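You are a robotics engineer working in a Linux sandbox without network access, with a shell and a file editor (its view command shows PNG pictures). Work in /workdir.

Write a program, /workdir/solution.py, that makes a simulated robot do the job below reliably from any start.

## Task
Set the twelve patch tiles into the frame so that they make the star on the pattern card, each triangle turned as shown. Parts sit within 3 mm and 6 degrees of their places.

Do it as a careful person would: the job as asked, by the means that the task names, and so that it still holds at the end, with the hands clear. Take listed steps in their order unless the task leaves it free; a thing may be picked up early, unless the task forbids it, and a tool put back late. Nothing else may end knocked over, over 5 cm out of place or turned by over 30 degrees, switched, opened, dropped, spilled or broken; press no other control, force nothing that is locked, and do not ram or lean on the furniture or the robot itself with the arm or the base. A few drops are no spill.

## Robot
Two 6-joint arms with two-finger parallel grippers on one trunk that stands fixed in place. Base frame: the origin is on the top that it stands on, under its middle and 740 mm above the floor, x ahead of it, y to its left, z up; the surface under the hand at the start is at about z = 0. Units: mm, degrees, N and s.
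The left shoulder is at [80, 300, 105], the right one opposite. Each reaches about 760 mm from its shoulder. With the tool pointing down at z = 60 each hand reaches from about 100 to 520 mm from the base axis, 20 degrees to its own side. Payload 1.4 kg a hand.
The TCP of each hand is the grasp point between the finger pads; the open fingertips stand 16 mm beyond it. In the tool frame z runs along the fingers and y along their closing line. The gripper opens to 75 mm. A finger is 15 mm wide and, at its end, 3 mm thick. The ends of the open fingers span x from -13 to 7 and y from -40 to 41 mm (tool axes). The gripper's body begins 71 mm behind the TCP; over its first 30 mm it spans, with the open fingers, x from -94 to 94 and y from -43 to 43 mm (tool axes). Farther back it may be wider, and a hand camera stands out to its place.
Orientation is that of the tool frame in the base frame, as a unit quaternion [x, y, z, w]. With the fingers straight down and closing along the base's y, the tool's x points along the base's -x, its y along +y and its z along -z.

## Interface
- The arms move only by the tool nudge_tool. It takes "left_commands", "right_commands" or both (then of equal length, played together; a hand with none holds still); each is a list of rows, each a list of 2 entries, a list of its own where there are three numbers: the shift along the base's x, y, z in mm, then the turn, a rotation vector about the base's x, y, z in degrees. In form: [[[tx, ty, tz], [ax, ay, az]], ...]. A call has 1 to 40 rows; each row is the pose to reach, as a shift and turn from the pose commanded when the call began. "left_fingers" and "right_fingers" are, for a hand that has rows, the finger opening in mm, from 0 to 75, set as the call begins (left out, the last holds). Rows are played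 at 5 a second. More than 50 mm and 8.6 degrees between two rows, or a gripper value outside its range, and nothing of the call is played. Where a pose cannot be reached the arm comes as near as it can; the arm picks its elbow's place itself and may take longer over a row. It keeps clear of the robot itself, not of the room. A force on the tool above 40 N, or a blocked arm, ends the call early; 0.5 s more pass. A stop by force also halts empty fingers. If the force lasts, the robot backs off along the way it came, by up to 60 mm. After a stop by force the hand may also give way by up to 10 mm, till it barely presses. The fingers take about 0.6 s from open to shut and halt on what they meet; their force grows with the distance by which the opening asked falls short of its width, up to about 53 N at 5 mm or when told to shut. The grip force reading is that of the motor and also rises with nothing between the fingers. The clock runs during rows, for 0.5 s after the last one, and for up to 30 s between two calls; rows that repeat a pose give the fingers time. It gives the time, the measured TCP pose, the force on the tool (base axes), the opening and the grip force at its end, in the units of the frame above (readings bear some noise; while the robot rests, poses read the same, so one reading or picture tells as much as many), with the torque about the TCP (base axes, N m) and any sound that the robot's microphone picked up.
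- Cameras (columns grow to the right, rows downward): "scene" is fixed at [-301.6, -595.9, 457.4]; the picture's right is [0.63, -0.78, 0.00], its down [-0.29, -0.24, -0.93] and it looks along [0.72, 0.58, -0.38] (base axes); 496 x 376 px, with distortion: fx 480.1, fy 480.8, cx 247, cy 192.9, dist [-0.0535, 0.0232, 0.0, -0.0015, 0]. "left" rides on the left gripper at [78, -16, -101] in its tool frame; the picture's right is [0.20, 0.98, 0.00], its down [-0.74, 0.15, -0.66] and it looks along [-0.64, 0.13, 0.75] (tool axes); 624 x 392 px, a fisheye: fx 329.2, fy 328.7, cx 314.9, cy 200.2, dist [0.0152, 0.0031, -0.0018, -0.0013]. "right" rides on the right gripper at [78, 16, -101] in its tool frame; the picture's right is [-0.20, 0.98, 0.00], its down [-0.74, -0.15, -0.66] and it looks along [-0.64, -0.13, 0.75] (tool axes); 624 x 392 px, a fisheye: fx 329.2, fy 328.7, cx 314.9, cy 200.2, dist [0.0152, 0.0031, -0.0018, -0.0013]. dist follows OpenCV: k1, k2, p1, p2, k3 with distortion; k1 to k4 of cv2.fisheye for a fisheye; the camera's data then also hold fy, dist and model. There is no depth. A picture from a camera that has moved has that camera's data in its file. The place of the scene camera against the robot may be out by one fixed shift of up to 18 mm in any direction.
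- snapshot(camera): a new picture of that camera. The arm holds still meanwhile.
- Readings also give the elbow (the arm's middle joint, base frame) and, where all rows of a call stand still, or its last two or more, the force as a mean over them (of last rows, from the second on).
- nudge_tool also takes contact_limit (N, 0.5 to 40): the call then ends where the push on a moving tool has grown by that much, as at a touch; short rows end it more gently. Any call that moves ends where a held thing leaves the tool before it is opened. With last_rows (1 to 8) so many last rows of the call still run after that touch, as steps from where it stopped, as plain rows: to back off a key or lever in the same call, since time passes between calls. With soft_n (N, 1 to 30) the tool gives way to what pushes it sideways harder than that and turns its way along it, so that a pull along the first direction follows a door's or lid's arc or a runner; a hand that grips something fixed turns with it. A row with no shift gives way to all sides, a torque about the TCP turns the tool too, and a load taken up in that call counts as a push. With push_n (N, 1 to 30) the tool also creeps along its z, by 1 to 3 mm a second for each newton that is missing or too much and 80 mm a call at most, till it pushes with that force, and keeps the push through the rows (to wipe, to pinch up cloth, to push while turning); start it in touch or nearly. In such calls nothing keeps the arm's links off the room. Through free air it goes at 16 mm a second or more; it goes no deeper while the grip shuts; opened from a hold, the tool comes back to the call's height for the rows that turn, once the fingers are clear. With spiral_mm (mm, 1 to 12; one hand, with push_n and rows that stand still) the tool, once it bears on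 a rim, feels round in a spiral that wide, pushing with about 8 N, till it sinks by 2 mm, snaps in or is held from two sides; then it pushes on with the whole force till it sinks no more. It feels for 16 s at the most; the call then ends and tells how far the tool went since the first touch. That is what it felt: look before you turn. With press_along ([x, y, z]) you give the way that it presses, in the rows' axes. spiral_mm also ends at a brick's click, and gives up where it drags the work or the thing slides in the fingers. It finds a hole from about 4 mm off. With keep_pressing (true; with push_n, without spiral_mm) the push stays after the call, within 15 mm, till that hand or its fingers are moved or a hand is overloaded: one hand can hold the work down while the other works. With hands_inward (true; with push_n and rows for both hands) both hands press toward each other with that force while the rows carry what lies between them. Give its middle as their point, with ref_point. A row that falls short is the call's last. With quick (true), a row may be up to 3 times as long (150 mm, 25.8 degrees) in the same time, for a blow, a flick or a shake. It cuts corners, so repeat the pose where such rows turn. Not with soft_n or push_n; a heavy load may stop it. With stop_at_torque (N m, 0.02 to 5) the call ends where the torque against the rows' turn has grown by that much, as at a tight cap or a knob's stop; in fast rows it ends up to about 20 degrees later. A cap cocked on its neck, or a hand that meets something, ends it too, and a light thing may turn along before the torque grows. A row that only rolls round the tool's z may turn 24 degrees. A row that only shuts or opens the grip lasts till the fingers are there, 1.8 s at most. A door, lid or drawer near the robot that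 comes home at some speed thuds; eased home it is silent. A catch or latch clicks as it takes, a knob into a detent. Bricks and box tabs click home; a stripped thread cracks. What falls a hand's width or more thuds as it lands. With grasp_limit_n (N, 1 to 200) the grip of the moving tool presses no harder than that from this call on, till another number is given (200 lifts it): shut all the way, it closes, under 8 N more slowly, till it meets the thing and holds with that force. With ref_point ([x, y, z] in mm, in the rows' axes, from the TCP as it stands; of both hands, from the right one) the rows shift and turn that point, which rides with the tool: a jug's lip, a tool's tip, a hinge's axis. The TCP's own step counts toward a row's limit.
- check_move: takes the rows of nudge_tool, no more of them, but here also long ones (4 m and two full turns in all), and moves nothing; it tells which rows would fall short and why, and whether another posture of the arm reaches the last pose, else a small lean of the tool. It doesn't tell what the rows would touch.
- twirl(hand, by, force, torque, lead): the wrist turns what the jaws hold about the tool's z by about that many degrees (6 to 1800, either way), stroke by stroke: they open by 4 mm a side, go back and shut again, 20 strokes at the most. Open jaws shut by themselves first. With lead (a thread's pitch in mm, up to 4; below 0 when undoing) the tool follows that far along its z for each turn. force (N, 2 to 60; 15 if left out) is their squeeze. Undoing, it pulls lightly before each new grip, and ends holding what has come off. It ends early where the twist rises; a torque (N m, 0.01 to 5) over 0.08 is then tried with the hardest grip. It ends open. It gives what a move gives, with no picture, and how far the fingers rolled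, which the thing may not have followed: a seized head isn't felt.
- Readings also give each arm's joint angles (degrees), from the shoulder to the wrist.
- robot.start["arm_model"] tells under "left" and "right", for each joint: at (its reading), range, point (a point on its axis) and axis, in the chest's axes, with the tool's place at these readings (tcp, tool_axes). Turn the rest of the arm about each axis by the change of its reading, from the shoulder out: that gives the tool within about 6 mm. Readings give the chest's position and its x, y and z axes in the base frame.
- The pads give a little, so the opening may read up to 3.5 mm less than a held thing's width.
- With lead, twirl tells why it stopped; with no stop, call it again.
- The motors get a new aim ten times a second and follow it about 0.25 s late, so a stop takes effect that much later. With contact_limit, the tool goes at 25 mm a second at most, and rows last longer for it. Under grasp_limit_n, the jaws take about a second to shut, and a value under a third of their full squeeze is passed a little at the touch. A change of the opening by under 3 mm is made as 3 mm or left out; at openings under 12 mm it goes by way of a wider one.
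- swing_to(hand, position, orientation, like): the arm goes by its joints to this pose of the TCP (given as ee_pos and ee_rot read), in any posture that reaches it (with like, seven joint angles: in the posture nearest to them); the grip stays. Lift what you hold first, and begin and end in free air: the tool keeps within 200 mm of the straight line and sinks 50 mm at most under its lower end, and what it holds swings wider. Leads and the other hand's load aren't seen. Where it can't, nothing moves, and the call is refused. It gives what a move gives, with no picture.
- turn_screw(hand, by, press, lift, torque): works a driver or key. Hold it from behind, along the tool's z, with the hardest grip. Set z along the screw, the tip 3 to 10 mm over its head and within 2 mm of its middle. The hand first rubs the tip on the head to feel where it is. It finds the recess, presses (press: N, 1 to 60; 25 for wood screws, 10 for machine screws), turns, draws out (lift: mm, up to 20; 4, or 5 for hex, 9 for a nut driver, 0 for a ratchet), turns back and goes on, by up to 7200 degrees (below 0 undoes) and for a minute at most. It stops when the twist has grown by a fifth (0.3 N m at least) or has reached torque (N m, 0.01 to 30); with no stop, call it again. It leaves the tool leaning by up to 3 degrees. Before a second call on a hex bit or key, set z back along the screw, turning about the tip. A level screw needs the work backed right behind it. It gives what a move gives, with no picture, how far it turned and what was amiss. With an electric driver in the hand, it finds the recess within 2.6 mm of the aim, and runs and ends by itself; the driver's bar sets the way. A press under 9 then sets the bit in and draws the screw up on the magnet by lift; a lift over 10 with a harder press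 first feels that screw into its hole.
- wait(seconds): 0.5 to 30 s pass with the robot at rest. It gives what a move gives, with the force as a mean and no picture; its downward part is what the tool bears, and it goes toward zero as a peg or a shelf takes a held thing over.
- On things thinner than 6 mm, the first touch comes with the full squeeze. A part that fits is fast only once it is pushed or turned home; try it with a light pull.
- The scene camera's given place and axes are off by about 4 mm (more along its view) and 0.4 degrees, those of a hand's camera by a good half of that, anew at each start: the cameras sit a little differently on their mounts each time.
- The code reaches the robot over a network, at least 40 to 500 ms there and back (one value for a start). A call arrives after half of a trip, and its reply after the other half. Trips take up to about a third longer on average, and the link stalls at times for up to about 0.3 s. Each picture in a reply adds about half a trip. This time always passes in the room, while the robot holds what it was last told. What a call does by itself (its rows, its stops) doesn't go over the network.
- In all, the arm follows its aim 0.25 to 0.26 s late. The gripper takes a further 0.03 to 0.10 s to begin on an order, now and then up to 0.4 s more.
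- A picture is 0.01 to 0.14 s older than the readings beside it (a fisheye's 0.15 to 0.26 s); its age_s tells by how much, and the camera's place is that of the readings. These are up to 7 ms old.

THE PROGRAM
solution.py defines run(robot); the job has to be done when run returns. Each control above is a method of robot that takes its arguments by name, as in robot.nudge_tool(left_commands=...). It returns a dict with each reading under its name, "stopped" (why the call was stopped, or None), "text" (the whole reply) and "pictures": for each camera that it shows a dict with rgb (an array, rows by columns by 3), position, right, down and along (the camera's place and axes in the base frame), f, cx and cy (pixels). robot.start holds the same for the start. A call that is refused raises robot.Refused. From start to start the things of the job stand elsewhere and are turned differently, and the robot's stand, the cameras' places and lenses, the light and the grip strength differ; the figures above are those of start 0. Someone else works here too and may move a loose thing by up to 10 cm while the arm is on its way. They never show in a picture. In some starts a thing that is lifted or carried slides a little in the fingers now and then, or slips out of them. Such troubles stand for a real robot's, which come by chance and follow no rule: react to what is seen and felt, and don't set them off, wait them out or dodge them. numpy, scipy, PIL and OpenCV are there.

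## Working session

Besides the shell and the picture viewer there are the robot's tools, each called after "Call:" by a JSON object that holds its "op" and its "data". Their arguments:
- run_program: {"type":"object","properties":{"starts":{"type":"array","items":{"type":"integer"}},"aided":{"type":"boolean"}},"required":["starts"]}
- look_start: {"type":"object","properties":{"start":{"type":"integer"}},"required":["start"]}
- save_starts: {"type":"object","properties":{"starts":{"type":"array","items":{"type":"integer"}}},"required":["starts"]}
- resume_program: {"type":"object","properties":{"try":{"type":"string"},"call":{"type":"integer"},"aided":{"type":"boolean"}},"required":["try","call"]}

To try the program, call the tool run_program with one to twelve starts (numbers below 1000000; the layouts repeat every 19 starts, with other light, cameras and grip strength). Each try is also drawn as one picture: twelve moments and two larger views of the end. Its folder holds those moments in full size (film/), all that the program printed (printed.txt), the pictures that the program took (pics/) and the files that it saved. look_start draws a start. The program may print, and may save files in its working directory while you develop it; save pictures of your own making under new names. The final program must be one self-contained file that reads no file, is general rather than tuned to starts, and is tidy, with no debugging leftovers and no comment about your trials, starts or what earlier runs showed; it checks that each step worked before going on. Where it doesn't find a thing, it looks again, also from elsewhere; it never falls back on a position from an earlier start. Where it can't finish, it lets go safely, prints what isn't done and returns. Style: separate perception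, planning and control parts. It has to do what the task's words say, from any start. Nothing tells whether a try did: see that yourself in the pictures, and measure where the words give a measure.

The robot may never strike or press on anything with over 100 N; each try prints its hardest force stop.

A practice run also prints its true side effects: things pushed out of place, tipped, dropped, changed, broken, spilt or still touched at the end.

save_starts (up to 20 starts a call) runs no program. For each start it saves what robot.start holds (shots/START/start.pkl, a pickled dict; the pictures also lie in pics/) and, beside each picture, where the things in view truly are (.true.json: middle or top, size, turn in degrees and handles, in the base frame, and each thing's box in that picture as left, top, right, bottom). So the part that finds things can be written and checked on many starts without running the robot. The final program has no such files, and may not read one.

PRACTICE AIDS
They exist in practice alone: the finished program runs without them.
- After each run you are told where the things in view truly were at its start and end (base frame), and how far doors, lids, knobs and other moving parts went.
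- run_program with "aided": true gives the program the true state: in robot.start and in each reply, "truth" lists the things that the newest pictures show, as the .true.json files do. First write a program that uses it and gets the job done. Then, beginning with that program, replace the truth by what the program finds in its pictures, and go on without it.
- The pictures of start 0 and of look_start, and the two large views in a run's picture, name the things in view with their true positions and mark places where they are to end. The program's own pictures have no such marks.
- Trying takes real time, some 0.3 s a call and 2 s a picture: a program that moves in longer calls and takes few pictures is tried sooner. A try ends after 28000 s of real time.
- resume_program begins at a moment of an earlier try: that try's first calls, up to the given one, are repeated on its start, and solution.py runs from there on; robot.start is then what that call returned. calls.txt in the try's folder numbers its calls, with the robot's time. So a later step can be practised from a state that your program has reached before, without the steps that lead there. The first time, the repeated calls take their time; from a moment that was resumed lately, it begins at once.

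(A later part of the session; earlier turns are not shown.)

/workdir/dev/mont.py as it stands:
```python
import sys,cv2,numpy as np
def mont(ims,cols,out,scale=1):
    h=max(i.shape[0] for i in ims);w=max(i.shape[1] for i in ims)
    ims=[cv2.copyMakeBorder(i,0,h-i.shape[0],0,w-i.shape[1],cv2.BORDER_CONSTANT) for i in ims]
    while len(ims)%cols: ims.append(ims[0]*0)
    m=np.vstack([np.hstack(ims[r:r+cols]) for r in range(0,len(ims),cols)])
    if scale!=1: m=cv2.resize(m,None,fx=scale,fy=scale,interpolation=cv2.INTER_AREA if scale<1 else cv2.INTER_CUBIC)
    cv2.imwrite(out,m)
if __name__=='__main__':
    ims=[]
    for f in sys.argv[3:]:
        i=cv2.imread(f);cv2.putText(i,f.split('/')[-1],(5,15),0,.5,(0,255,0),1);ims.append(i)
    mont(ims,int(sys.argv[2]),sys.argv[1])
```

View /workdir/runs/015_start29/film.png

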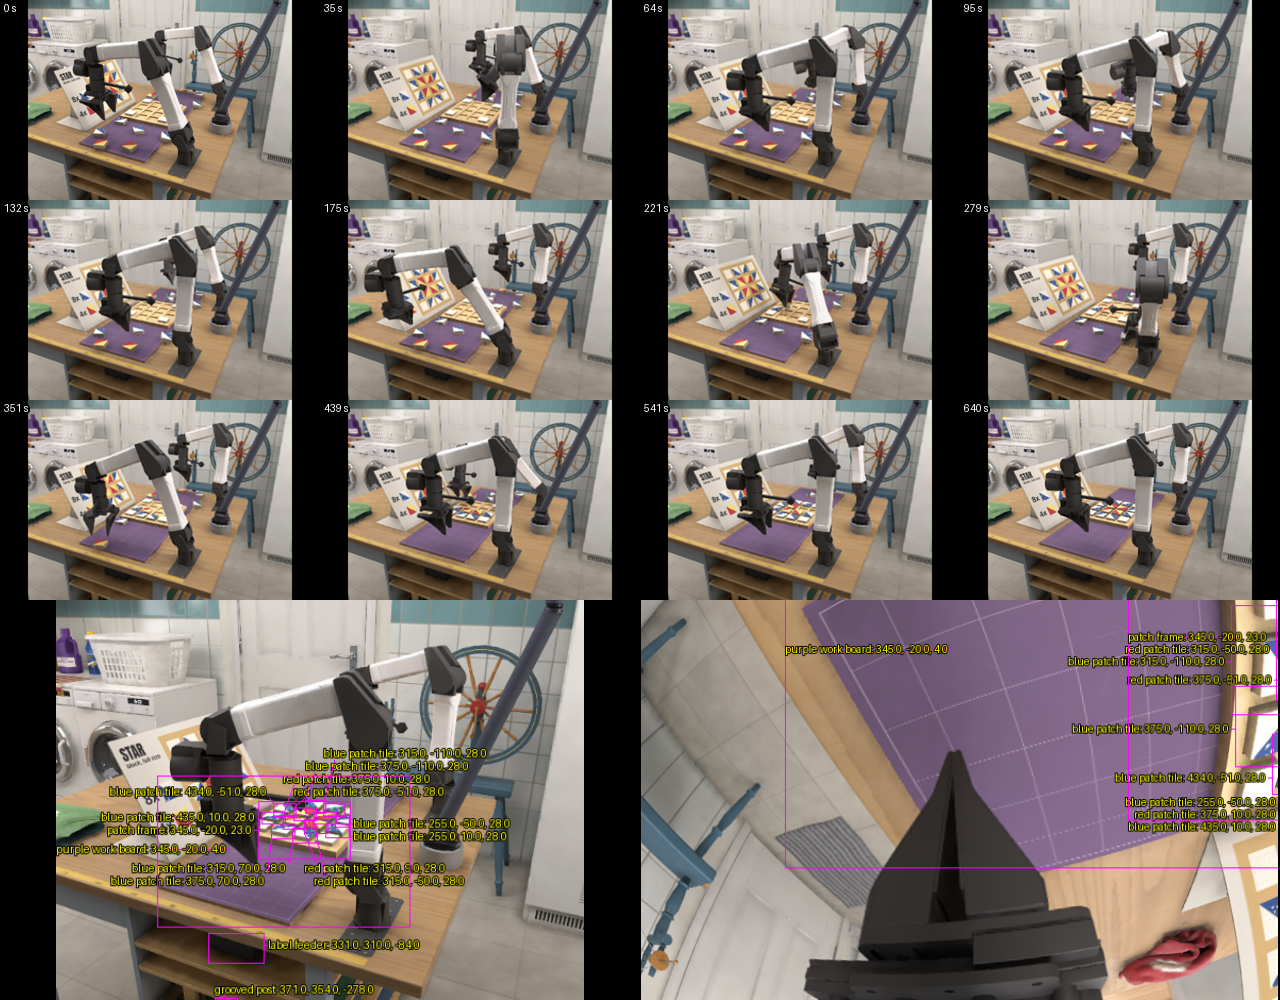

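```bash
cd /workdir && for s in 22 24 26 27 28 29 30 31; do echo "== $s"; grep -v ' look \|shut\|pick True\|insert True\|find_frame True\|read_card' /tmp/trace_15_$s.txt | cut -c1-170 | head -40; done
```

```text
== 22
   6   survey
  21   survey
  26 MOVE right blue [ 241.8 -392.    26.3] yaw 111 tilt 0.5 None -> (3, 1) 2 pitch 0
  28   sight_tile False
  28   pick False
  29 MOVE right blue [ 220.4 -340.4   27. ] yaw 111 tilt 0.6 None -> (3, 1) 2 pitch 0
  45 MOVE right blue [ 446.4 -402.4   26.9] yaw -49 tilt 0.9 None -> (3, 2) 1 pitch 10
  62 MOVE right blue [ 356.3 -453.4   27.3] yaw -155 tilt 0.5 None -> (2, 0) 0 pitch 0
  79   cannot follow
  80 MOVE right red [ 443.3 -259.    27.3] yaw -66 tilt 0.5 None -> (2, 1) 2 pitch 0
  97 MOVE right blue [ 311.7 -359.2   25.9] yaw -26 tilt 0.6 None -> (1, 0) 1 pitch 0
 115 MOVE right red [ 179.4 -240.8   27.1] yaw 81 tilt 0.5 None -> (1, 1) 1 pitch 15
 133 MOVE left blue [398.7 113.7  28.5] yaw -1 tilt 2.9 None -> (2, 3) 3 pitch 10
 149 MOVE left red [464.3 294.7  23.6] yaw -102 tilt 1.4 None -> (2, 2) 3 pitch 10
 165 MOVE left blue [216.  158.4  28.2] yaw 133 tilt 1.8 None -> (1, 3) 2 pitch 0
 181 MOVE left red [383.9 233.9  26.8] yaw 74 tilt 0.2 None -> (1, 2) 0 pitch 0
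 208 MOVE left blue [299.  293.7  23. ] yaw -122 tilt 2.1 None -> (0, 2) 0 pitch 0
 226 MOVE left blue [220.6 264.7  27.3] yaw 171 tilt 0.4 None -> (0, 1) 3 pitch 0
 258   inspect True
== 24
   6   survey
  21   survey
  26 MOVE right blue [ 244.2 -282.7   26. ] yaw 143 tilt 2.3 None -> (3, 1) 2 pitch 0
  44 MOVE right blue [ 498.6 -390.6   25.4] yaw 56 tilt 0.1 None -> (3, 2) 1 pitch 10
  61 MOVE right blue [ 391.6 -450.9   27.8] yaw -109 tilt 0.2 None -> (2, 0) 0 pitch 0
  77 MOVE right red [ 361.3 -331.7   26.4] yaw -164 tilt 1.1 None -> (2, 1) 2 pitch 0
  93 MOVE right blue [ 223.3 -425.2   27.7] yaw 119 tilt 1.2 None -> (1, 0) 1 pitch 0
 109 MOVE right red [ 481.6 -259.    24.6] yaw -151 tilt 1.1 None -> (1, 1) 1 pitch 0
 126 MOVE left blue [266.6 211.9  26.3] yaw 6 tilt 2.0 None -> (2, 3) 3 pitch 0
 145 MOVE left red [378.8 230.9  26.2] yaw -157 tilt 1.4 None -> (2, 2) 3 pitch 10
 164 MOVE left blue [249.4 121.9  26.1] yaw 89 tilt 0.8 None -> (1, 3) 2 pitch 0
 182 MOVE left red [260.5 292.5  25.3] yaw -147 tilt 0.3 None -> (1, 2) 0 pitch 0
 198 MOVE left blue [448.6 105.2  26. ] yaw 86 tilt 0.9 None -> (0, 2) 0 pitch 0
 217 MOVE left blue [314.7 109.2  25.8] yaw 112 tilt 0.6 None -> (0, 1) 3 pitch 0
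 249   inspect True
== 26
   6   survey
  21   survey
  26 MOVE right blue [ 447.  -292.4   24.4] yaw 113 tilt 1.7 None -> (3, 1) 2 pitch 10
  43 MOVE right blue [ 341.6 -291.5   26.5] yaw -65 tilt 2.9 None -> (2, 0) 0 pitch 0
  60 MOVE right red [ 418.5 -200.7   24.6] yaw -132 tilt 1.2 None -> (2, 1) 2 pitch 0
  76 MOVE right blue [ 196.2 -237.    27.5] yaw 178 tilt 2.4 None -> (1, 0) 1 pitch 0
  92 MOVE right red [ 397.7 -380.4   26.3] yaw -6 tilt 0.5 None -> (1, 1) 1 pitch 0
 108 MOVE right blue [ 248.1 -391.9   24.9] yaw 68 tilt 2.0 None -> (0, 1) 3 pitch 0
 127 MOVE left blue [352.  149.9  28. ] yaw 6 tilt 1.8 None -> (3, 2) 1 pitch 10
 146 MOVE left blue [382.9 300.2  25.3] yaw -169 tilt 2.8 None -> (2, 3) 3 pitch 0
 164 MOVE left red [457.8 297.3  26.3] yaw -55 tilt 16.6 None -> (2, 2) 3 pitch 18
 181 MOVE left blue [284.6 281.9  26.4] yaw -144 tilt 0.8 None -> (1, 3) 2 pitch 0
 198 MOVE left red [209.4 359.6  25.9] yaw -80 tilt 1.0 None -> (1, 2) 0 pitch 0
 215 MOVE left blue [228.  181.4  26.4] yaw -79 tilt 1.7 None -> (0, 2) 0 pitch 0
 245   inspect True
== 27
   6   survey
  21   survey
  28 MOVE right blue [ 490.  -356.1   25.5] yaw 133 tilt 0.7 None -> (3, 1) 2 pitch 10
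  52 MOVE right blue [ 319.9 -228.2   27. ] yaw 20 tilt 2.8 None -> (2, 0) 0 pitch 0
  73 MOVE right red [ 483.8 -217.6   24.8] yaw 81 tilt 1.1 None -> (2, 1) 2 pitch 10
  89 MOVE right blue [ 385.3 -373.6   25.8] yaw -17 tilt 1.2 None -> (1, 0) 1 pitch 0
 105 MOVE right red [ 233.8 -280.9   24.7] yaw 25 tilt 0.2 None -> (1, 1) 1 pitch 0
 123 MOVE right blue [ 267.5 -372.7   26.9] yaw -118 tilt 1.0 None -> (0, 1) 3 pitch 0
 140 MOVE left blue [339.6 171.5  27.4] yaw 7 tilt 0.6 None -> (3, 2) 1 pitch 10
 160 MOVE left blue [280.7 249.7  26.9] yaw -73 tilt 2.1 None -> (2, 3) 3 pitch 0
 176 MOVE left red [341.7 350.8  26. ] yaw -100 tilt 0.2 None -> (2, 2) 3 pitch 10
 192 MOVE left blue [445.1 353.9  27.8] yaw -170 tilt 0.8 None -> (1, 3) 2 pitch 0
 211 MOVE left red [259.9 327.   25.5] yaw -80 tilt 0.6 None -> (1, 2) 0 pitch 0
 230 MOVE left blue [446.7 201.1  25.7] yaw 172 tilt 0.5 None -> (0, 2) 0 pitch 0
 261   inspect True
== 28
   6   survey
  21   survey
  31   survey
  55   survey
  81 MOVE left blue [416.7 150.9  27. ] yaw -154 tilt 1.2 None -> (3, 2) 1 pitch 10
  97 MOVE left blue [159.4 190.   27.6] yaw 155 tilt 0.7 None -> (2, 3) 3 pitch 0
 113 MOVE left blue [334.6 339.1  27.8] yaw -108 tilt 2.4 None -> (1, 3) 2 pitch 0
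 129 MOVE left red [206.4 327.1  27.5] yaw 143 tilt 0.1 None -> (1, 2) 0 pitch 0
 146 MOVE left red [456.5 293.2  23.6] yaw 53 tilt 12.0 None -> (1, 1) 1 pitch 10
 162 MOVE left blue [275.1 172.5  26.9] yaw -72 tilt 0.7 None -> (0, 2) 0 pitch 0
 179 MOVE right blue [ 363.3 -285.9   27.3] yaw -70 tilt 1.3 None -> (2, 0) 0 pitch 0
 199 MOVE right blue [ 264.1 -373.8   27.7] yaw 102 tilt 2.5 None -> (3, 1) 2 pitch 0
 217 MOVE right red [ 375.3 -199.8   27.3] yaw 123 tilt 2.7 None -> (2, 1) 2 pitch 0
 233 MOVE right red [ 202.2 -215.8   25.8] yaw -111 tilt 0.8 None -> (2, 2) 3 pitch 0
 249 MOVE right blue [ 182.6 -357.2   27.4] yaw -89 tilt 1.1 None -> (0, 1) 3 pitch 0
 270 MOVE right blue [ 447.9 -279.6   25.4] yaw 6 tilt 20.2 None -> (1, 0) 1 pitch 25
 272   sight_tile False
 272   pick False
 273 MOVE right blue [ 447.9 -279.6   25.4] yaw 6 tilt 20.2 None -> (1, 0) 1 pitch 25
 277   sight_tile False
 308   inspect True
== 29
  21   survey
  31   survey
  55   survey
  69 MOVE left blue [457.3 278.1  21.8] yaw -158 tilt 1.3 None -> (3, 2) 1 pitch 18
  88 MOVE left red [285.4 330.9  24.5] yaw -103 tilt 0.8 None -> (2, 2) 3 pitch 10
 108   survey
 120   survey
 121 MOVE left blue [188.  194.1  27.2] yaw -156 tilt 16.0 None -> (2, 3) 3 pitch 0
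 127   pick False
 128 MOVE left blue [328.4 191.   25.3] yaw -141 tilt 0.9 None -> (2, 3) 3 pitch 0
 146 MOVE left blue [189.1 194.9  26.4] yaw -156 tilt 14.9 None -> (1, 3) 2 pitch 0
 165 MOVE left red [402.8 361.1  24.1] yaw -76 tilt 3.0 None -> (1, 2) 0 pitch 0
 184 MOVE left blue [445.8 148.6  26.2] yaw -83 tilt 0.9 None -> (0, 2) 0 pitch 0
 203 MOVE right blue [ 179.1 -216.5   25.3] yaw -156 tilt 13.0 None -> (3, 1) 2 pitch 10
 219 MOVE right blue [ 348.7 -211.4   26.2] yaw -1 tilt 0.6 None -> (2, 0) 0 pitch 0
 238 MOVE right red [ 467.2 -225.    26.1] yaw 169 tilt 0.7 None -> (2, 1) 2 pitch 0
 255 MOVE right blue [ 208.4 -369.7   27.9] yaw -100 tilt 0.6 None -> (1, 0) 1 pitch 0
 273 MOVE right red [ 321.4 -391.2   25.9] yaw 97 tilt 1.0 None -> (1, 1) 1 pitch 0
 290 MOVE right blue [ 370.7 -293.7   28. ] yaw -30 tilt 0.8 None -> (0, 1) 3 pitch 0
 320   inspect True
== 30
   6   survey
  21   survey
  28 MOVE right blue [ 191.7 -389.3   28.6] yaw 146 tilt 15.8 None -> (3, 1) 2 pitch 0
  46 MOVE right blue [181.6 134.5  24.6] yaw -115 tilt 14.8 None -> (3, 2) 1 pitch 10
  64 MOVE right blue [ 238.5 -280.3   26.4] yaw -40 tilt 0.7 None -> (2, 0) 0 pitch 0
  82 MOVE right red [ 348.2 -396.1   27.2] yaw -108 tilt 0.2 None -> (2, 1) 2 pitch 0
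  99 MOVE right red [ 435.9 -261.2   25.7] yaw 97 tilt 0.9 None -> (1, 1) 1 pitch 0
 115 MOVE right blue [ 463.8 -434.2   27. ] yaw -128 tilt 0.5 None -> (1, 0) 1 pitch 0
 132 MOVE right blue [ 311.9 -250.7   26. ] yaw -12 tilt 0.5 None -> (0, 1) 3 pitch 0
 149 MOVE left blue [491.6 303.   23.6] yaw -110 tilt 0.1 None -> (2, 3) 3 pitch 0
 169 MOVE left red [248.8 216.9  30.2] yaw 176 tilt 1.3 None -> (2, 2) 3 pitch 10
 187 MOVE left blue [484.9 108.9  26.6] yaw -167 tilt 0.4 None -> (1, 3) 2 pitch 10
 204 MOVE left red [408.2 257.4  27.1] yaw 72 tilt 0.3 None -> (1, 2) 0 pitch 0
 222 MOVE left blue [319.7 260.9  25.8] yaw -51 tilt 0.5 None -> (0, 2) 0 pitch 0
 252   inspect True
== 31
   6   survey
  21   survey
  28 MOVE right blue [ 415.6 -322.    27.9] yaw 37 tilt 1.0 None -> (3, 1) 2 pitch 18
  45 MOVE right blue [ 218.2 -334.6   25.5] yaw -6 tilt 0.8 None -> (2, 0) 0 pitch 0
  61 MOVE right red [ 472.7 -153.9   26.3] yaw 108 tilt 0.3 None -> (2, 1) 2 pitch 10
  80 MOVE right blue [ 322.9 -192.    26.7] yaw 98 tilt 3.3 None -> (1, 0) 1 pitch 0
  97 MOVE right red [ 338.7 -288.3   25.2] yaw 40 tilt 0.6 None -> (1, 1) 1 pitch 0
 118 MOVE right blue [ 221.5 -228.7   26.2] yaw 7 tilt 0.1 None -> (0, 1) 3 pitch 0
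 138 MOVE left blue [397.3 374.6  26.6] yaw 43 tilt 1.1 None -> (3, 2) 1 pitch 10
 157 MOVE left blue [216.4 210.6  27.3] yaw -99 tilt 0.7 None -> (2, 3) 3 pitch 0
 176 MOVE left red [266.2 345.   25.7] yaw -58 tilt 2.4 None -> (2, 2) 3 pitch 0
 197 MOVE left blue [437.1 223.8  26.1] yaw -0 tilt 0.6 None -> (1, 3) 2 pitch 0
 214 MOVE left red [454.4 291.1  25.1] yaw 151 tilt 0.7 None -> (1, 2) 0 pitch 0
 230 MOVE left blue [344.8 223.7  25.7] yaw 7 tilt 0.5 None -> (0, 2) 0 pitch 0
 260   inspect True
```

```bash
cd /workdir && sed -n '/^ 270 MOVE/,/^ 290/p' /tmp/trace_15_28.txt | cut -c1-200; sed -n '/^ 121 MOVE/,/^ 147/p' /tmp/trace_15_29.txt | cut -c1-200; sed -n '1,/^ 122/p' /tmp/trace_15_29.txt | cut -c1-160 | head -70; cat dev/vt.py
```

```text
 270 MOVE right blue [ 447.9 -279.6   25.4] yaw 6 tilt 20.2 None -> (1, 0) 1 pitch 25
 272     look r 312_right [ 439.6 -282.4   82.2] frame False 37/37 seen 0 known 12 open 1  F [-2.3 -0.3 -2.1]
 272   sight_tile False
 272   pick False
 273 MOVE right blue [ 447.9 -279.6   25.4] yaw 6 tilt 20.2 None -> (1, 0) 1 pitch 25
 275     look r 315_right [ 438.6 -283.1   80.8] frame False 37/37 seen 1 known 12 open 1  F [4.1 0.8 0.7]
 277     look r 317_right [ 441.1 -281.6   38.6] frame False 21/21 seen 0 known 12 open 1  F [ 0.5 -0.1  1.4]
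 277   sight_tile False
 279     shut 42.5
 280   pick True
 282     look r 322_right [ 255.4 -122.1   79.1] frame True 172/187 s1.0 seen 4 known 11 open 1 held None rel[-0.  -1.6 34.1  0.  -0.3 -0.5] F [ 1.2  1.5 -1.4]
 284     look r 324_right [ 255.8 -120.    57.6] frame True 170/171 s1.5 seen 4 known 11 open 1 held None rel[ 0.3  0.4 12.5 -0.2 -0.1  0.1] F [0.1 0.  1.2]
 286     look r 327_right [ 254.8 -119.8   55.8] frame True 169/170 s2.0 seen 4 known 11 open 1 held None rel[-0.8  0.7 10.7  0.1  0.3  0.2] F [-0.9  0.2  0.2]
 288     look r 329_right [ 255.5 -120.5   56.2] frame True 169/170 s1.1 seen 4 known 11 open 1 held None rel[-0.2  0.1 11.1  0.2  0.1  0.1] F [0.7 0.6 0. ]
 290     look r 331_right [ 255.8 -120.4   45.4] frame True 158/159 s0.6 seen 3 known 11 open 1 held None rel[ 0.1  0.3  0.4  0.2 -0.   0. ] F [-1.   0.7  0.4]
 121 MOVE left blue [188.  194.1  27.2] yaw -156 tilt 16.0 None -> (2, 3) 3 pitch 0
 123     look l 150_left [172.8 195.4  77.7] frame True 303/337 s2.6 seen 1 known 12 open 10  F [ 1.3 -0.5  0.7]
 127     look l 155_left [176.8 197.5  76.2] frame True 284/329 s1.2 seen 1 known 12 open 10  F [ 1.6  2.5 -2.5]
 127   pick False
 128 MOVE left blue [328.4 191.   25.3] yaw -141 tilt 0.9 None -> (2, 3) 3 pitch 0
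 130     look l 158_left [327.3 188.3  79.3] frame True 319/340 s1.6 seen 2 known 12 open 10  F [-1.6  1.5 -0.4]
 132     look l 160_left [325.4 193.1  33. ] frame True 202/238 s1.5 seen 1 known 12 open 10  F [-0.3 -0.5  1.2]
 133     shut 42.8
 134   pick True
 136     look l 165_left [375.8  68.2  75.7] frame True 253/259 s1.4 seen 1 known 11 open 10 held[-3.6 -0.7  7.1] rel[ 0.5 -0.3 32.4  0.3  1.  -0.6] F [ 0.9  0.4 -0.2]
 138     look l 167_left [374.1  69.2  55.1] frame True 189/207 s1.3 seen 1 known 11 open 10 held[-3.1 -0.8  6.2] rel[-1.6  0.5 12.6  0.1 -1.8 -0.1] F [ 2.2 -1.4 -0.1]
 140     look l 169_left [376.6  67.8  55.4] frame True 194/210 s1.7 seen 1 known 11 open 10 held[-3.3 -0.7  6.4] rel[ 1.  -0.8 12.7 -0.  -0.4  0.2] F [-1.2  1.   0. ]
 142     look l 171_left [375.1  69.3  43.6] frame True 179/199 s1.6 seen 1 known 11 open 10 held[-3.6 -0.7  6.7] rel[ 0.1  0.8  0.5 -0.  -0.3  0.4] F [ 0.7 -0.3  2. ]
 142   insert True
 145     look l 175_left [374.7  67.9  73.4] frame True 272/297 s1.1 seen 2 known 12 open 9  F [-0.1  0.8 -0.4]
 146 MOVE left blue [189.1 194.9  26.4] yaw -156 tilt 14.9 None -> (1, 3) 2 pitch 0
 148     look l 178_left [172.8 194.7  76.4] frame True 242/291 s1.4 seen 2 known 12 open 9  F [ 0.1 -0.7  0.3]
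 150     look l 180_left [183.2 192.3  31.8] frame True 170/186 s1.7 seen 3 known 12 open 9  F [-1.3 -1.1  2. ]
 152     shut 42.9
 153   pick True
 155     look l 186_left [319.  68.  78.] frame True 305/330 s1.1 seen 0 known 11 open 9 held[-1.  -0.4  5.4] rel[ 1.3 -0.9 36.2 -0.2 -0.2  0.8] F [-2.2  1.9 -1.5]
 157     look l 188_left [317.2  71.3  54.2] frame True 264/287 s2.0 seen 1 known 11 open 9 held[-0.7 -0.5  4.8] rel[-0.7  2.3 13.  -0.1  0.   0.1] F [ 1.  -1.1  1.1]
 159     look l 190_left [317.8  70.2  53.1] frame True 264/285 s1.3 seen 1 known 11 open 9 held[-0.8 -0.5  4.9] rel[-0.1  1.4 11.8 -0.1  0.2  0. ] F [-1.7  1.6 -0.5]
 161     look l 192_left [318.5  68.5  43.5] frame True 237/259 s1.2 seen 1 known 11 open 9 held[-0.9 -0.5  5. ] rel[ 0.7 -0.2  2.1 -0.2 -0.2 -0.1] F [0.1 0.8 6.1]
 161   insert True
 164     look l 195_left [319.4  68.5  71.7] frame True 309/343 s0.9 seen 2 known 12 open 8  F [-3.9  3.1 -1.9]
 165 MOVE left red [402.8 361.1  24.1] yaw -76 tilt 3.0 None -> (1, 2) 0 pitch 0
 167     look l 199_left [407.  361.1  76. ] frame True 106/114 s2.9 seen 1 known 12 open 8  F [ 2.7 -0.6  0.4]
 169     look l 201_left [402.8 361.7  36.4] frame True 76/99 s1.5 seen 1 known 12 open 8  F [-0.2  0.   0.3]
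 171     shut 42.9
 172   pick True
 174     look l 206_left [316.2   8.8  77.4] frame True 270/276 s1.2 seen 2 known 11 open 8 held[-2.8 -0.1  6.3] rel[ 0.9  0.4 34.7  0.   0.3 -0.4] F [-2.5  2.4 -0.4]
 176     look l 208_left [314.8   8.5  56.7] frame True 268/274 s1.3 seen 3 known 11 open 8 held[-2.5 -0.3  5.5] rel[-0.8 -0.  14.8 -0.  -0.  -0.1] F [ 0.7 -0.5  0.9]
 178     look l 211_left [315.6   8.4  53.5] frame True 254/273 s0.5 seen 3 known 11 open 8 held[-2.7 -0.3  5.8] rel[ 0.2 -0.1 11.2  0.1 -0.7  0.2] F [-2.5  2.6 -1.9]
 180     look l 213_left [315.6   7.6  43.2] frame True 243/256 s0.9 seen 2 known 11 open 8 held[-3.  -0.2  6.3] rel[ 0.4 -0.9  0.4 -0.1 -0.1  0. ] F [-1.9  2.1  2.9]
 180   insert True
 183     look l 216_left [316.5   7.8  70.6] frame True 261/291 s1.3 seen 4 known 12 open 7  F [ 0.4 -0.9 -0.6]
 184 MOVE left blue [445.8 148.6  26.2] yaw -83 tilt 0.9 None -> (0, 2) 0 pitch 0
 186     look l 219_left [445.1 150.1  79.6] frame True 259/276 s2.2 seen 4 known 12 open 7  F [-2.4  1.2 -0.2]
 188     look l 221_left [444.3 150.2  34.8] frame True 141/168 s1.2 seen 2 known 12 open 7  F [-0.1 -0.7  0.9]
 189     shut 42.8
 190   pick True
 192     look l 226_left [255.8   9.3  79. ] frame True 323/333 s1.0 seen 2 known 11 open 7 held[-2.1  0.2  8.9] rel[ 0.3  0.5 33.6  0.4 -1.2 -0.5] F [0.  1.  0.1]
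 194     look l 228_left [254.6   8.6  59.2] frame True 303/316 s1.7 seen 2 known 11 open 7 held[-1.8  0.   8.3] rel[-1.5 -0.5 14.5 -0.  -0.5 -0. ] F [-0.7  0.1  0.6]
 196     look l 230_left [256.8   8.9  55.7] frame True 306/319 s0.8 seen 1 known 11 open 7 held[-1.7 -0.   8.2] rel[ 0.5 -0.2 11.  -0.1 -0.   0.2] F [-2.6  2.  -1.1]
 198     look l 232_left [256.    9.5  45.2] frame True 281/302 s1.3 seen 1 known 11 open 7 held[-2.2  0.1  8.9] rel[ 0.6  0.6 -0.1 -0.2 -0.2  0.1] F [ 3.  -2.5  5.2]
 198   insert True
 201     look l 235_left [255.8   8.5  70.7] frame True 299/330 s1.1 seen 3 known 12 open 6  F [-0.4 -1.1 -1.2]
 203 MOVE right blue [ 179.1 -216.5   25.3] yaw -156 tilt 13.0 None -> (3, 1) 2 pitch 10
 205     look r 240_right [ 171.5 -231.4   78. ] frame True 252/286 s2.4 seen 2 known 12 open 6  F [ 0.4 -0.9 -1.2]
 207     look r 242_right [ 176.5 -223.    33.1] frame True 201/233 s1.5 seen 2 known 12 open 6  F [ 0.2 -1.1  0.2]
 208     shut 42.9
 209   pick True
 211     look r 246_right [435.7 -56.2  81.3] frame True 210/211 s1.8 seen 4 known 11 open 6 held[-3.8  0.3  8.9] rel[-1.1  1.2 36.8  1.4 -0.   0.6] F [-3.5 -2.4 -0.9]
 213     look r 249_right [436.7 -57.8  54.3] frame True 177/181 s1.3 seen 4 known 11 open 6 held[-3.6  0.3  8.8] rel[ 0.  -0.6  9.6 -0.7  0.7 -0.2] F [0.6 0.6 0.3]
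 215     look r 251_right [436.4 -57.1  44.7] frame True 166/170 s0.9 seen 4 known 11 open 6 held[-3.6  0.2  8.7] rel[-0.3 -0.1  0.3  0.   0.  -0.1] F [3.7 1.  3.7]
 215   insert True
 218     look r 254_right [435.9 -57.4  74.4] frame True 205/228 s0.9 seen 5 known 12 open 5  F [-3.2 -1.6 -2. ]
 219 MOVE right blue [ 348.7 -211.4   26.2] yaw -1 tilt 0.6 None -> (2, 0) 0 pitch 0
 221     look r 257_right [ 350.4 -211.    74.9] frame True 180/190 s1.6 seen 2 known 12 open 5  F [3.2 1.5 0.6]
 223     look r 259_right [ 346.9 -214.9   36.8] frame True 102/121 s1.5 seen 2 known 12 open 5  F [0.2 1.3 0.6]
 225     shut 43.5
 226   pick True
 228     look r 265_right [ 375.2 -115.9   76.4] frame True 306/310 s1.1 seen 2 known 11 open 5 held[-3.6 -0.6  6.5] rel[-0.2 -0.6 33.6  0.3 -0.6  0.5] F [-2.4 -0.8 -1.5]
 230     look r 267_right [ 376.  -115.4   56.9] frame True 303/306 s1.4 seen 2 known 11 open 5 held[-3.1 -0.6  6. ] rel[ 0.5 -0.7 14.7 -0.  -0.1 -0. ] F [ 0.1 -0.6  0.3]
 232     look r 269_right [ 375.9 -115.4   54. ] frame True 294/297 s0.9 seen 2 known 11 open 5 held[-2.9 -0.6  5.8] rel[ 0.4 -0.9 12.  -0.1 -0.1 -0.1] F [-1.2 -0.6  0. ]
 234     look r 271_right [ 376.4 -113.3   42.8] frame True 286/291 s1.1 seen 1 known 11 open 5 held[-4.  -0.8  7. ] rel[ 1.1  2.2 -0.4  0.4 -0.3  0.5] F [0.9 0.9 4.7]
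 234   insert True
 237     look r 274_right [ 377.6 -112.4   71.9] frame True 325/347 s1.2 seen 2 known 12 open 4  F [-2.  -2.  -0.4]
 238 MOVE right red [ 467.2 -225.    26.1] yaw 169 tilt 0.7 None -> (2, 1) 2 pitch 0
 240     look r 277_right [ 465.2 -229.9   78.1] frame True 216/224 s1.4 seen 2 known 12 open 4  F [-3.7 -1.5 -1.1]
 242     look r 279_right [ 467.1 -225.7   34.4] frame True 146/159 s1.0 seen 3 known 12 open 4  F [ 0.3 -0.7  1.4]
 244     shut 42.9
 245   pick True
 247     look r 285_right [374.6 -52.5  73.8] frame True 209/210 s1.6 seen 4 known 11 open 4 held[-1.2 -0.1  6.3] rel[-1.8  0.4 31.4  0.4 -0.1  0.2] F [0.6 0.4 0.4]
 249     look r 287_right [377.4 -51.8  56.1] frame True 205/209 s0.4 seen 5 known 11 open 4 held[-1.  -0.1  5.9] rel[ 1.   0.9 14.  -0.3  0.4 -0.3] F [-2.  -2.4 -1.5]
 251     look r 289_right [376.8 -53.   42.6] frame True 189/190 s1.1 seen 4 known 11 open 4 held[-1.2 -0.1  6.2] rel[ 0.4  0.2  0.2 -0.1  0.  -0.3] F [4.2 5.5 3.8]
 251   insert True
 254     look r 292_right [377.5 -53.7  73.9] frame True 213/230 s0.8 seen 6 known 12 open 3  F [ 0.1 -0.1 -1.3]
 255 MOVE right blue [ 208.4 -369.7   27.9] yaw -100 tilt 0.6 None -> (1, 0) 1 pitch 0
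 257     look r 295_right [ 209.2 -368.6   79.1] frame False 0/0 seen 2 known 12 open 3  F [ 1.3 -1.2  1.3]
 259     look r 298_right [ 207.6 -371.    32.5] frame False 0/0 seen 2 known 12 open 3  F [ 0.2 -0.1  0.7]
 260     shut 42.9
 261   pick True
 263     look r 302_right [ 314.  -113.1   77.9] frame True 233/237 s0.8 seen 3 known 11 open 3 held[-1.4  0.1  5.6] rel[-1.9 -0.3 36.1  0.6 -0.1  0.2] F [-2.3 -1.9 -1. ]
 265     look r 304_right [ 317.1 -111.    54.7] frame True 210/213 s1.1 seen 3 known 11 open 3 held[-1.3  0.1  5.5] rel[ 1.1  1.7 13.1  0.3  0.2  0.2] F [0.  0.7 0.8]
 267     look r 306_right [ 315.9 -113.5   51.4] frame True 200/204 s1.5 seen 2 known 11 open 3 held[-1.1  0.1  5.2] rel[-0.1 -1.1 10.1 -0.3  0.4  0.3] F [2.4 2.5 0.1]
 269     look r 308_right [ 316.  -112.    42.3] frame True 198/205 s2.1 seen 2 known 11 open 3 held[-1.4  0.   5.5] rel[ 0.4  0.2  0.7  0.4 -0.1 -0.3] F [1.9 1.5 4.6]
 269   insert True
 272     look r 311_right [ 316.5 -111.7   71.5] frame True 245/269 s1.0 seen 4 known 12 open 2  F [ 0.7  0.  -1.1]
 273 MOVE right red [ 321.4 -391.2   25.9] yaw 97 tilt 1.0 None -> (1, 1) 1 pitch 0
 275     look r 315_right [ 317.6 -388.9   80.4] frame True 69/69 s1.8 seen 1 known 12 open 2  F [ 1.9 -0.6 -0.2]
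 277     look r 317_right [ 322.3 -390.1   35. ] frame False 34/34 seen 1 known 12 open 2  F [ 0.5 -0.9  1.2]
 279     shut 42.9
 280   pick True
 282     look r 322_right [312.5 -50.   79.2] frame True 145/146 s1.0 seen 6 known 11 open 2 held[-3.4 -0.1  5.3] rel[-0.1  1.4 37.9  0.2 -0.2  0.2] F [-0.7  0.3  0.6]
 284     look r 324_right [312.3 -52.5  53.3] frame True 142/145 s1.3 seen 7 known 11 open 2 held[-3.2 -0.1  5. ] rel[-0.3 -1.  12.2 -0.   0.1  0. ] F [-0.3  0.1  0.2]
 286     look r 326_right [313.5 -51.7  42.2] frame True 123/124 s0.8 seen 6 known 11 open 2 held[-3.7 -0.2  5.5] rel[ 1.3 -0.2  0.5  0.  -0.  -0.1] F [4.3 2.6 6.1]
 286   insert True
 289     look r 329_right [315.3 -48.9  70.3] frame True 156/172 s1.4 seen 8 known 12 open 1  F [-4.  -2.4 -0.9]
 290 MOVE right blue [ 370.7 -293.7   28. ] yaw -30 tilt 0.8 None -> (0, 1) 3 pitch 0
 292     look r 333_right [ 370.6 -295.4   79.7] frame True 187/187 s1.4 seen 3 known 12 open 1  F [ 2.7  0.3 -0.2]
 294     look r 335_right [ 367.6 -296.2   33.9] frame True 78/78 s1.3 seen 4 known 12 open 1  F [ 0.5 -0.2  0.1]
 295     shut 42.9
 296   pick True
 298     look r 339_right [252.2 -53.5  78.3] frame True 218/219 s1.0 seen 6 known 11 open 1 held[-2.8 -0.3  7.5] rel[-0.9 -2.7 34.7 -0.1 -0.6  0.1] F [0.  0.2 0.1]
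 300     look r 341_right [254.5 -50.   55.8] frame True 213/214 s1.3 seen 5 known 11 open 1 held[-2.7 -0.3  7.3] rel[ 1.1  0.8 12.3 -0.4 -0.7 -0.1] F [-1.1 -1.9 -0.2]
 302     look r 343_right [253.2 -50.6  43.7] frame True 197/197 s0.4 seen 4 known 11 open 1 held[-3.  -0.5  7.9] rel[ 0.  -0.1 -0.4  0.1 -1.   0. ] F [1.6 2.1 6. ]
 302   insert True
 305     look r 346_right [253.  -50.5  71.6] frame True 220/235 s1.4 seen 5 known 12 open 0  F [-0.2 -0.4 -1.2]
 307     look r 348_right [294.3 -65.3  96.4] frame True 154/155 s0.8 seen 9 known 12 open 0  F [-1.9 -1.8 -1.1]
 310     look l 352_left [290.3  23.8  92.2] frame True 152/154 s0.7 seen 7 known 12 open 0  F [-2.7  2.1 -0.9]
 312     look l 354_left [389.2  23.1  95.4] frame True 135/135 s1.4 seen 5 known 12 open 1  F [-2.9  2.  -0.7]
 315     look r 357_right [389.6 -68.1  96.2] frame True 133/133 s0.5 seen 5 known 12 open 0  F [-2.9 -1.3 -1.1]
 317     look r 359_right [304.6 -32.   90.3] frame True 137/137 s1.1 seen 9 known 12 open 0  F [2.1 2.9 0.4]
 320     look l 362_left [306.4 -12.2  92.7] frame True 133/136 s1.3 seen 9 known 12 open 0  F [ 1.6 -1.7  1.8]
 320   inspect True
   2     look l 002_left [251.8 145.8 125.6] frame True 198/206 seen 0 known 0 open   F [ 1.7 -1.3  1.5]
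   4     look l 005_left [318.7 141.  124.6] frame True 374/391 s1.1 seen 0 known 0 open   F [-1.6  1.1 -0.3]
   4   find_frame True
   4   read_card
  17     look r 022_right [ 251.7 -148.5  126.1] frame True 421/478 s1.7 seen 0 known 0 open   F [0.7 1.  1.7]
  19     look r 025_right [ 324.2 -141.7  125.4] frame True 440/462 s2.7 seen 0 known 0 open   F [2.4 1.7 1.2]
  19   find_frame True
  19   read_card
  21   survey
  23     look r 031_right [ 286.6 -215.8  114.2] frame True 126/128 s1.7 seen 4 known 4 open 12  F [-2.  -0.1 -0.5]
  25     look r 033_right [ 297.5 -253.5  115.5] frame True 478/513 s3.3 seen 2 known 5 open 12  F [-0.1  0.2  0.1]
  27     look r 036_right [ 344.9 -249.1  116.1] frame True 121/123 s2.0 seen 4 known 6 open 12  F [-3.1  0.8  0.2]
  29     look r 038_right [ 333.4 -399.5  114.1] frame False 0/0 seen 2 known 6 open 12  F [-1.4  0.8 -0.8]
  31     look r 041_right [ 267.  -420.4  116.7] frame False 0/0 seen 2 known 6 open 12  F [-1.4  1.4 -2.2]
  31   survey
  33     look r 044_right [141.5 -75.4 110.7] frame True 280/307 s3.5 seen 4 known 7 open 12  F [0.6 0.6 1.1]
  35     look r 047_right [277.9 -38.7 114.1] frame True 462/467 s2.0 seen 1 known 8 open 12  F [-2.  -1.9 -0.5]
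  37     look r 049_right [351.6 -56.5 116.7] frame True 467/471 s1.4 seen 0 known 8 open 12  F [-2.1 -2.7 -1.6]
  39     look r 052_right [ 212.8 -352.9  114.7] frame True 143/148 s4.2 seen 3 known 8 open 12  F [ 2.9 -0.3 -1. ]
  41     look r 054_right [ 353.9 -471.   112.4] frame False 0/0 seen 1 known 8 open 12  F [-2.9  2.2 -0.5]
  43     look r 057_right [ 433.3 -365.4   96.4] frame False 0/0 seen 2 known 8 open 12  F [ 3.5 -0.5  1.3]
  45     look r 059_right [ 456.7 -442.6   94.8] frame False 0/0 seen 1 known 8 open 12  F [-2.1  0.5  0.4]
  47     look r 062_right [ 282.7 -216.4  113.7] frame True 119/125 s1.1 seen 4 known 8 open 12  F [ 0.4  0.3 -0.7]
  49     look r 064_right [ 296.2 -261.3  114.6] frame True 466/498 s1.2 seen 2 known 8 open 12  F [-2.4  0.  -1.4]
  51     look r 067_right [ 345.4 -248.4  116.4] frame True 122/123 s0.8 seen 4 known 8 open 12  F [-1.8 -0.2 -0.8]
  53     look r 069_right [ 333.3 -399.7  112. ] frame False 0/0 seen 2 known 8 open 12  F [-0.8  0.8 -2. ]
  55     look r 071_right [ 267.1 -419.8  117.9] frame False 0/0 seen 2 known 8 open 12  F [ 2.2 -0.2  1.2]
  55   survey
  58     look l 075_left [141.5  75.8 115.8] frame True 326/357 s3.0 seen 2 known 9 open 12  F [ 0.  -1.1 -0.7]
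  60     look l 078_left [276.6  37.9 111.6] frame True 504/514 s1.0 seen 0 known 9 open 12  F [-0.2 -0.9 -0.1]
  62     look l 080_left [352.4  54.7 117.5] frame True 431/483 s1.5 seen 0 known 9 open 12  F [-2.1  1.8 -0.5]
  64     look l 083_left [209.7 351.6 113.9] frame True 56/58 s3.0 seen 4 known 12 open 12  F [1.5 0.4 1.7]
  66     look l 085_left [352.9 472.4 113.7] frame False 0/0 seen 0 known 12 open 12  F [4.1 2.7 1. ]
  68     look l 087_left [435.7 365.5 116.8] frame False 0/0 seen 2 known 13 open 12  F [-5.5 -1.6 -3. ]
  69 MOVE left blue [457.3 278.1  21.8] yaw -158 tilt 1.3 None -> (3, 2) 1 pitch 18
  71     look l 091_left [435.9 271.1  77.7] frame False 0/12 seen 2 known 13 open 12  F [ 3.2 -0.7  0.7]
  73     look l 093_left [462.8 282.8  34.5] frame False 0/0 seen 2 known 13 open 12  F [-0.5 -0.7  0.7]
  75     shut 42.9
  76   pick True
  78     look l 099_left [439.2  18.1  79.4] frame True 329/366 s2.3 seen 0 known 12 open 12 held[-4.4 -0.7  9. ] rel[-0.7  2.7 35.9 -0.4  0.   0.3] F [-3.9  2.
  80     look l 101_left [439.6  16.9  56.1] frame True 318/354 s2.0 seen 0 known 12 open 12 held[-4.3 -0.8  8.5] rel[-0.5  1.9 13.  -0.3 -0.2 -0.1] F [-2.5  2.
  82     look l 104_left [441.   14.2  53.7] frame True 317/347 s0.7 seen 0 known 12 open 12 held[-4.1 -0.9  8.2] rel[ 0.7 -0.4 10.8  0.1  0.1 -0.2] F [-3.2  2.
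  84     look l 106_left [440.   14.4  45.2] frame True 279/324 s0.6 seen 0 known 12 open 12 held[-3.8 -0.8  7.9] rel[-0.2  0.1  2.4  0.6  0.2  0.2] F [ 3.6 -2.
  84   insert True
  87     look l 109_left [439.6  13.5  72.3] frame True 355/406 s0.6 seen 1 known 13 open 11  F [-0.2  1.4 -1.3]
  88 MOVE left red [285.4 330.9  24.5] yaw -103 tilt 0.8 None -> (2, 2) 3 pitch 10
  90     look l 113_left [277.8 332.1  81.6] frame True 146/186 s3.6 seen 2 known 12 open 11  F [ 2.  -0.1  1. ]
  92     look l 115_left [286.  328.4  37.9] frame True 77/92 s1.1 seen 2 known 12 open 11  F [0.2 0.4 1.5]
  94     shut 42.9
  95   pick True
  97     look l 121_left [372.9   5.8  76.7] frame True 286/308 s1.5 seen 1 known 10 open 11 held[-2.  -0.3  6.3] rel[-2.5 -3.3 34.5  0.2  0.3 -0.9] F [-5.6  5.
  99     look l 123_left [375.9  11.2  53.5] frame True 259/273 s0.5 seen 2 known 10 open 11 held[-1.6 -0.3  5.6] rel[-0.   2.3 12.   0.  -0.4  0.3] F [-0.6 -1.
 101     look l 125_left [377.5   9.1  52.6] frame True 257/277 s2.0 seen 2 known 10 open 11 held None rel[ 1.5  0.4 11.1 -0.  -0.4  0.4] F [-1.9  2.7 -1.6]
 103     look l 127_left [376.7   9.4  52.8] frame True 266/284 s0.6 seen 2 known 10 open 11 held None rel[ 0.7  0.6 11.3  0.1  0.1  0.1] F [-3.3  2.9 -0.9]
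 105     look l 129_left [375.6   9.2  45.1] frame True 239/262 s0.9 seen 2 known 10 open 11 held[-2.1 -0.1  6.1] rel[ 0.3  0.7  3.2 -0.  -0.4  0.1] F [ 3.8 -2.
 105   insert True
 108     look l 133_left [374.1  11.2  73.8] frame True 288/311 s1.5 seen 4 known 11 open 10  F [ 4.7 -5.   1.5]
 108   survey
 110     look l 135_left [144.6  72.4 114.4] frame True 319/360 s2.3 seen 2 known 11 open 10  F [ 1.5 -2.4  1.4]
 112     look l 138_left [276.1  39.5 114.3] frame True 429/445 s1.4 seen 2 known 11 open 10  F [-2.9  4.3 -1. ]
 114     look l 140_left [351.3  57.6 117.6] frame True 428/479 s0.9 seen 2 known 11 open 10  F [-3.4  2.  -2.3]
 116     look l 142_left [209.  352.6 113.2] frame True 54/54 s1.6 seen 2 known 11 open 10  F [-0.7 -0.3  0.6]
 118     look l 145_left [355.4 471.4 115.9] frame False 0/0 seen 0 known 11 open 10  F [-2.5 -1.4 -0.9]
 120     look l 147_left [435.7 367.6 113.5] frame False 0/0 seen 1 known 12 open 10  F [-3.  -0.8 -0.8]
 120   survey
 121 MOVE left blue [188.  194.1  27.2] yaw -156 tilt 16.0 None -> (2, 3) 3 pitch 0
 123     look l 150_left [172.8 195.4  77.7] frame True 303/337 s2.6 seen 1 known 12 open 10  F [ 1.3 -0.5  0.7]
 127     look l 155_left [176.8 197.5  76.2] frame True 284/329 s1.2 seen 1 known 12 open 10  F [ 1.6  2.5 -2.5]
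 127   pick False
 128 MOVE left blue [328.4 191.   25.3] yaw -141 tilt 0.9 None -> (2, 3) 3 pitch 0
"""vt.py RUN/START/PIC ... : draws the tiles found now"""
import sys;sys.path.insert(0,'/workdir/dev')
from load import *
ims=[];C={}
for a in sys.argv[1:]:
    r,s,n=a.split('/');L=C.get((r,s)) or looks(r,s);C[r,s]=L
    l=[l for l in L if int(l['name'].split('/')[1].split('_')[0])==int(n)][0]
    v=view_of(l);cam=l['camera']
    if l['held']:v=v.past_tile(cam.inverse()@(l['sheld'] or l['tool']@l['held'].pose))
    im=bgr(v,1.5)
    for t in find_tiles(v,cam,l['wframe'],l['card'],l['tiles_before']):
        p=cam.inverse()@t.pose;poly(im,v.project(p.place(sq(44.5))),(0,255,0),1.5);u=v.project(p.p)*1.5
        cv2.putText(im,'%.0f/%.0f/%.1f'%(t.pose.p[2],t.pose.tilt,t.doubt),(int(u[0])-30,int(u[1])),0,.45,(255,0,255),1)
        print(a,t.colour,t.pose.p,'tilt %.1f doubt %.1f'%(t.pose.tilt,t.doubt))
    cv2.putText(im,a,(5,20),0,.6,(0,255,0),2);ims.append(im)
mont(ims,2,'/tmp/m.png')
```

```bash
cd /workdir && export OMP_NUM_THREADS=1 OPENBLAS_NUM_THREADS=1 && ls runs/015_start29/pics | grep png | head -30 | tr '\n' ' '; python3 dev/vt.py 15/28/312 15/28/315 15/28/317 15/29/125; cp /tmp/m.png /tmp/m1.png
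```

```text
000_left.png 000_right.png 000_scene.png 002_left.png 005_left.png 008_left.png 010_left.png 013_left.png 015_left.png 018_left.png 022_right.png 025_right.png 028_right.png 031_right.png 033_right.png 036_right.png 038_right.png 041_right.png 044_right.png 047_right.png 049_right.png 052_right.png 054_right.png 057_right.png 059_right.png 062_right.png 064_right.png 067_right.png 069_right.png 071_right.png 15/28/315 blue [ 446.81 -281.66   26.03] tilt 20.2 doubt 0.8
15/29/125 blue [444.39 146.64  27.64] tilt 0.3 doubt 2.2
15/29/125 blue [445.63   9.52  31.8 ] tilt 1.7 doubt 10.0
```

View /tmp/m1.png

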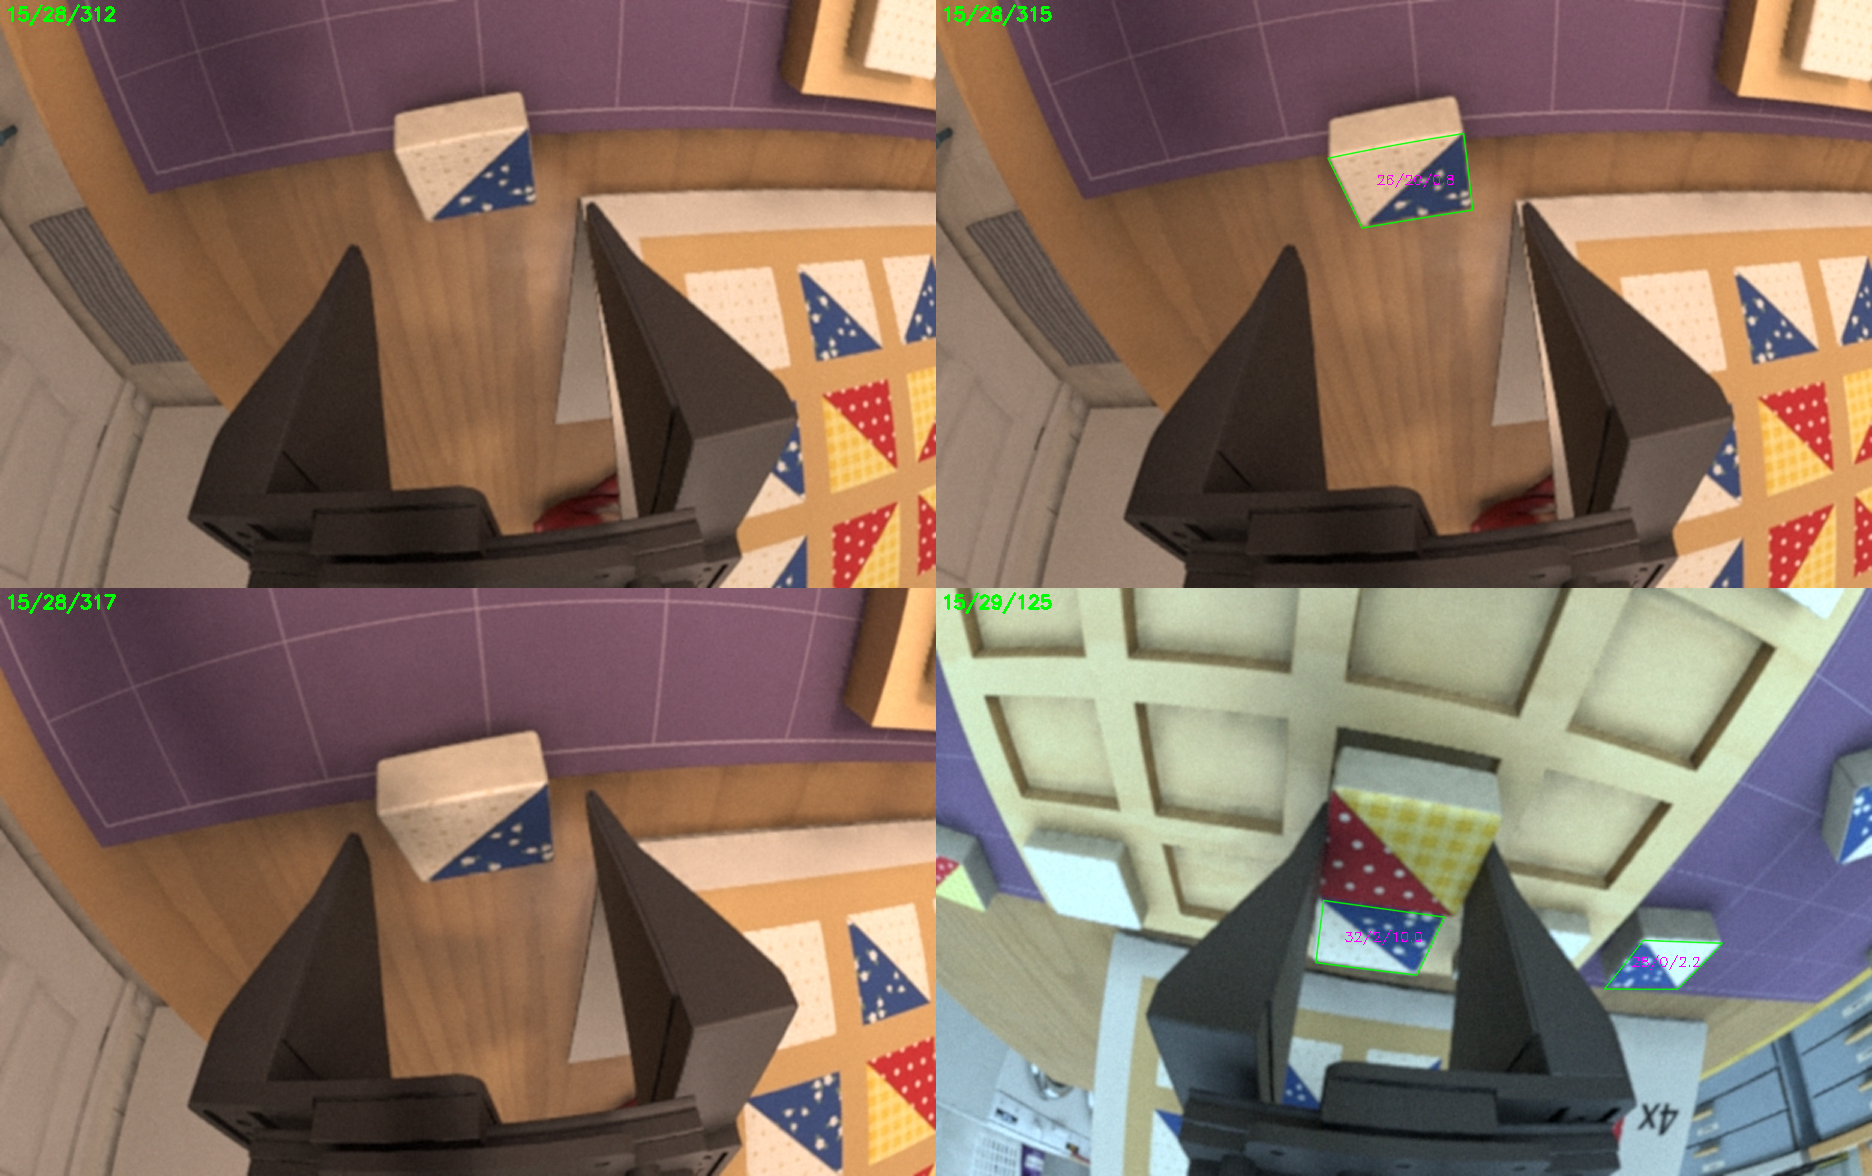

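```bash
cd /workdir && P=runs/015_start29/pics; python3 dev/mont.py /tmp/m2.png 2 $P/008_left.png $P/010_left.png $P/013_left.png $P/015_left.png $P/018_left.png $P/028_right.png
```

```text
(no output)
```

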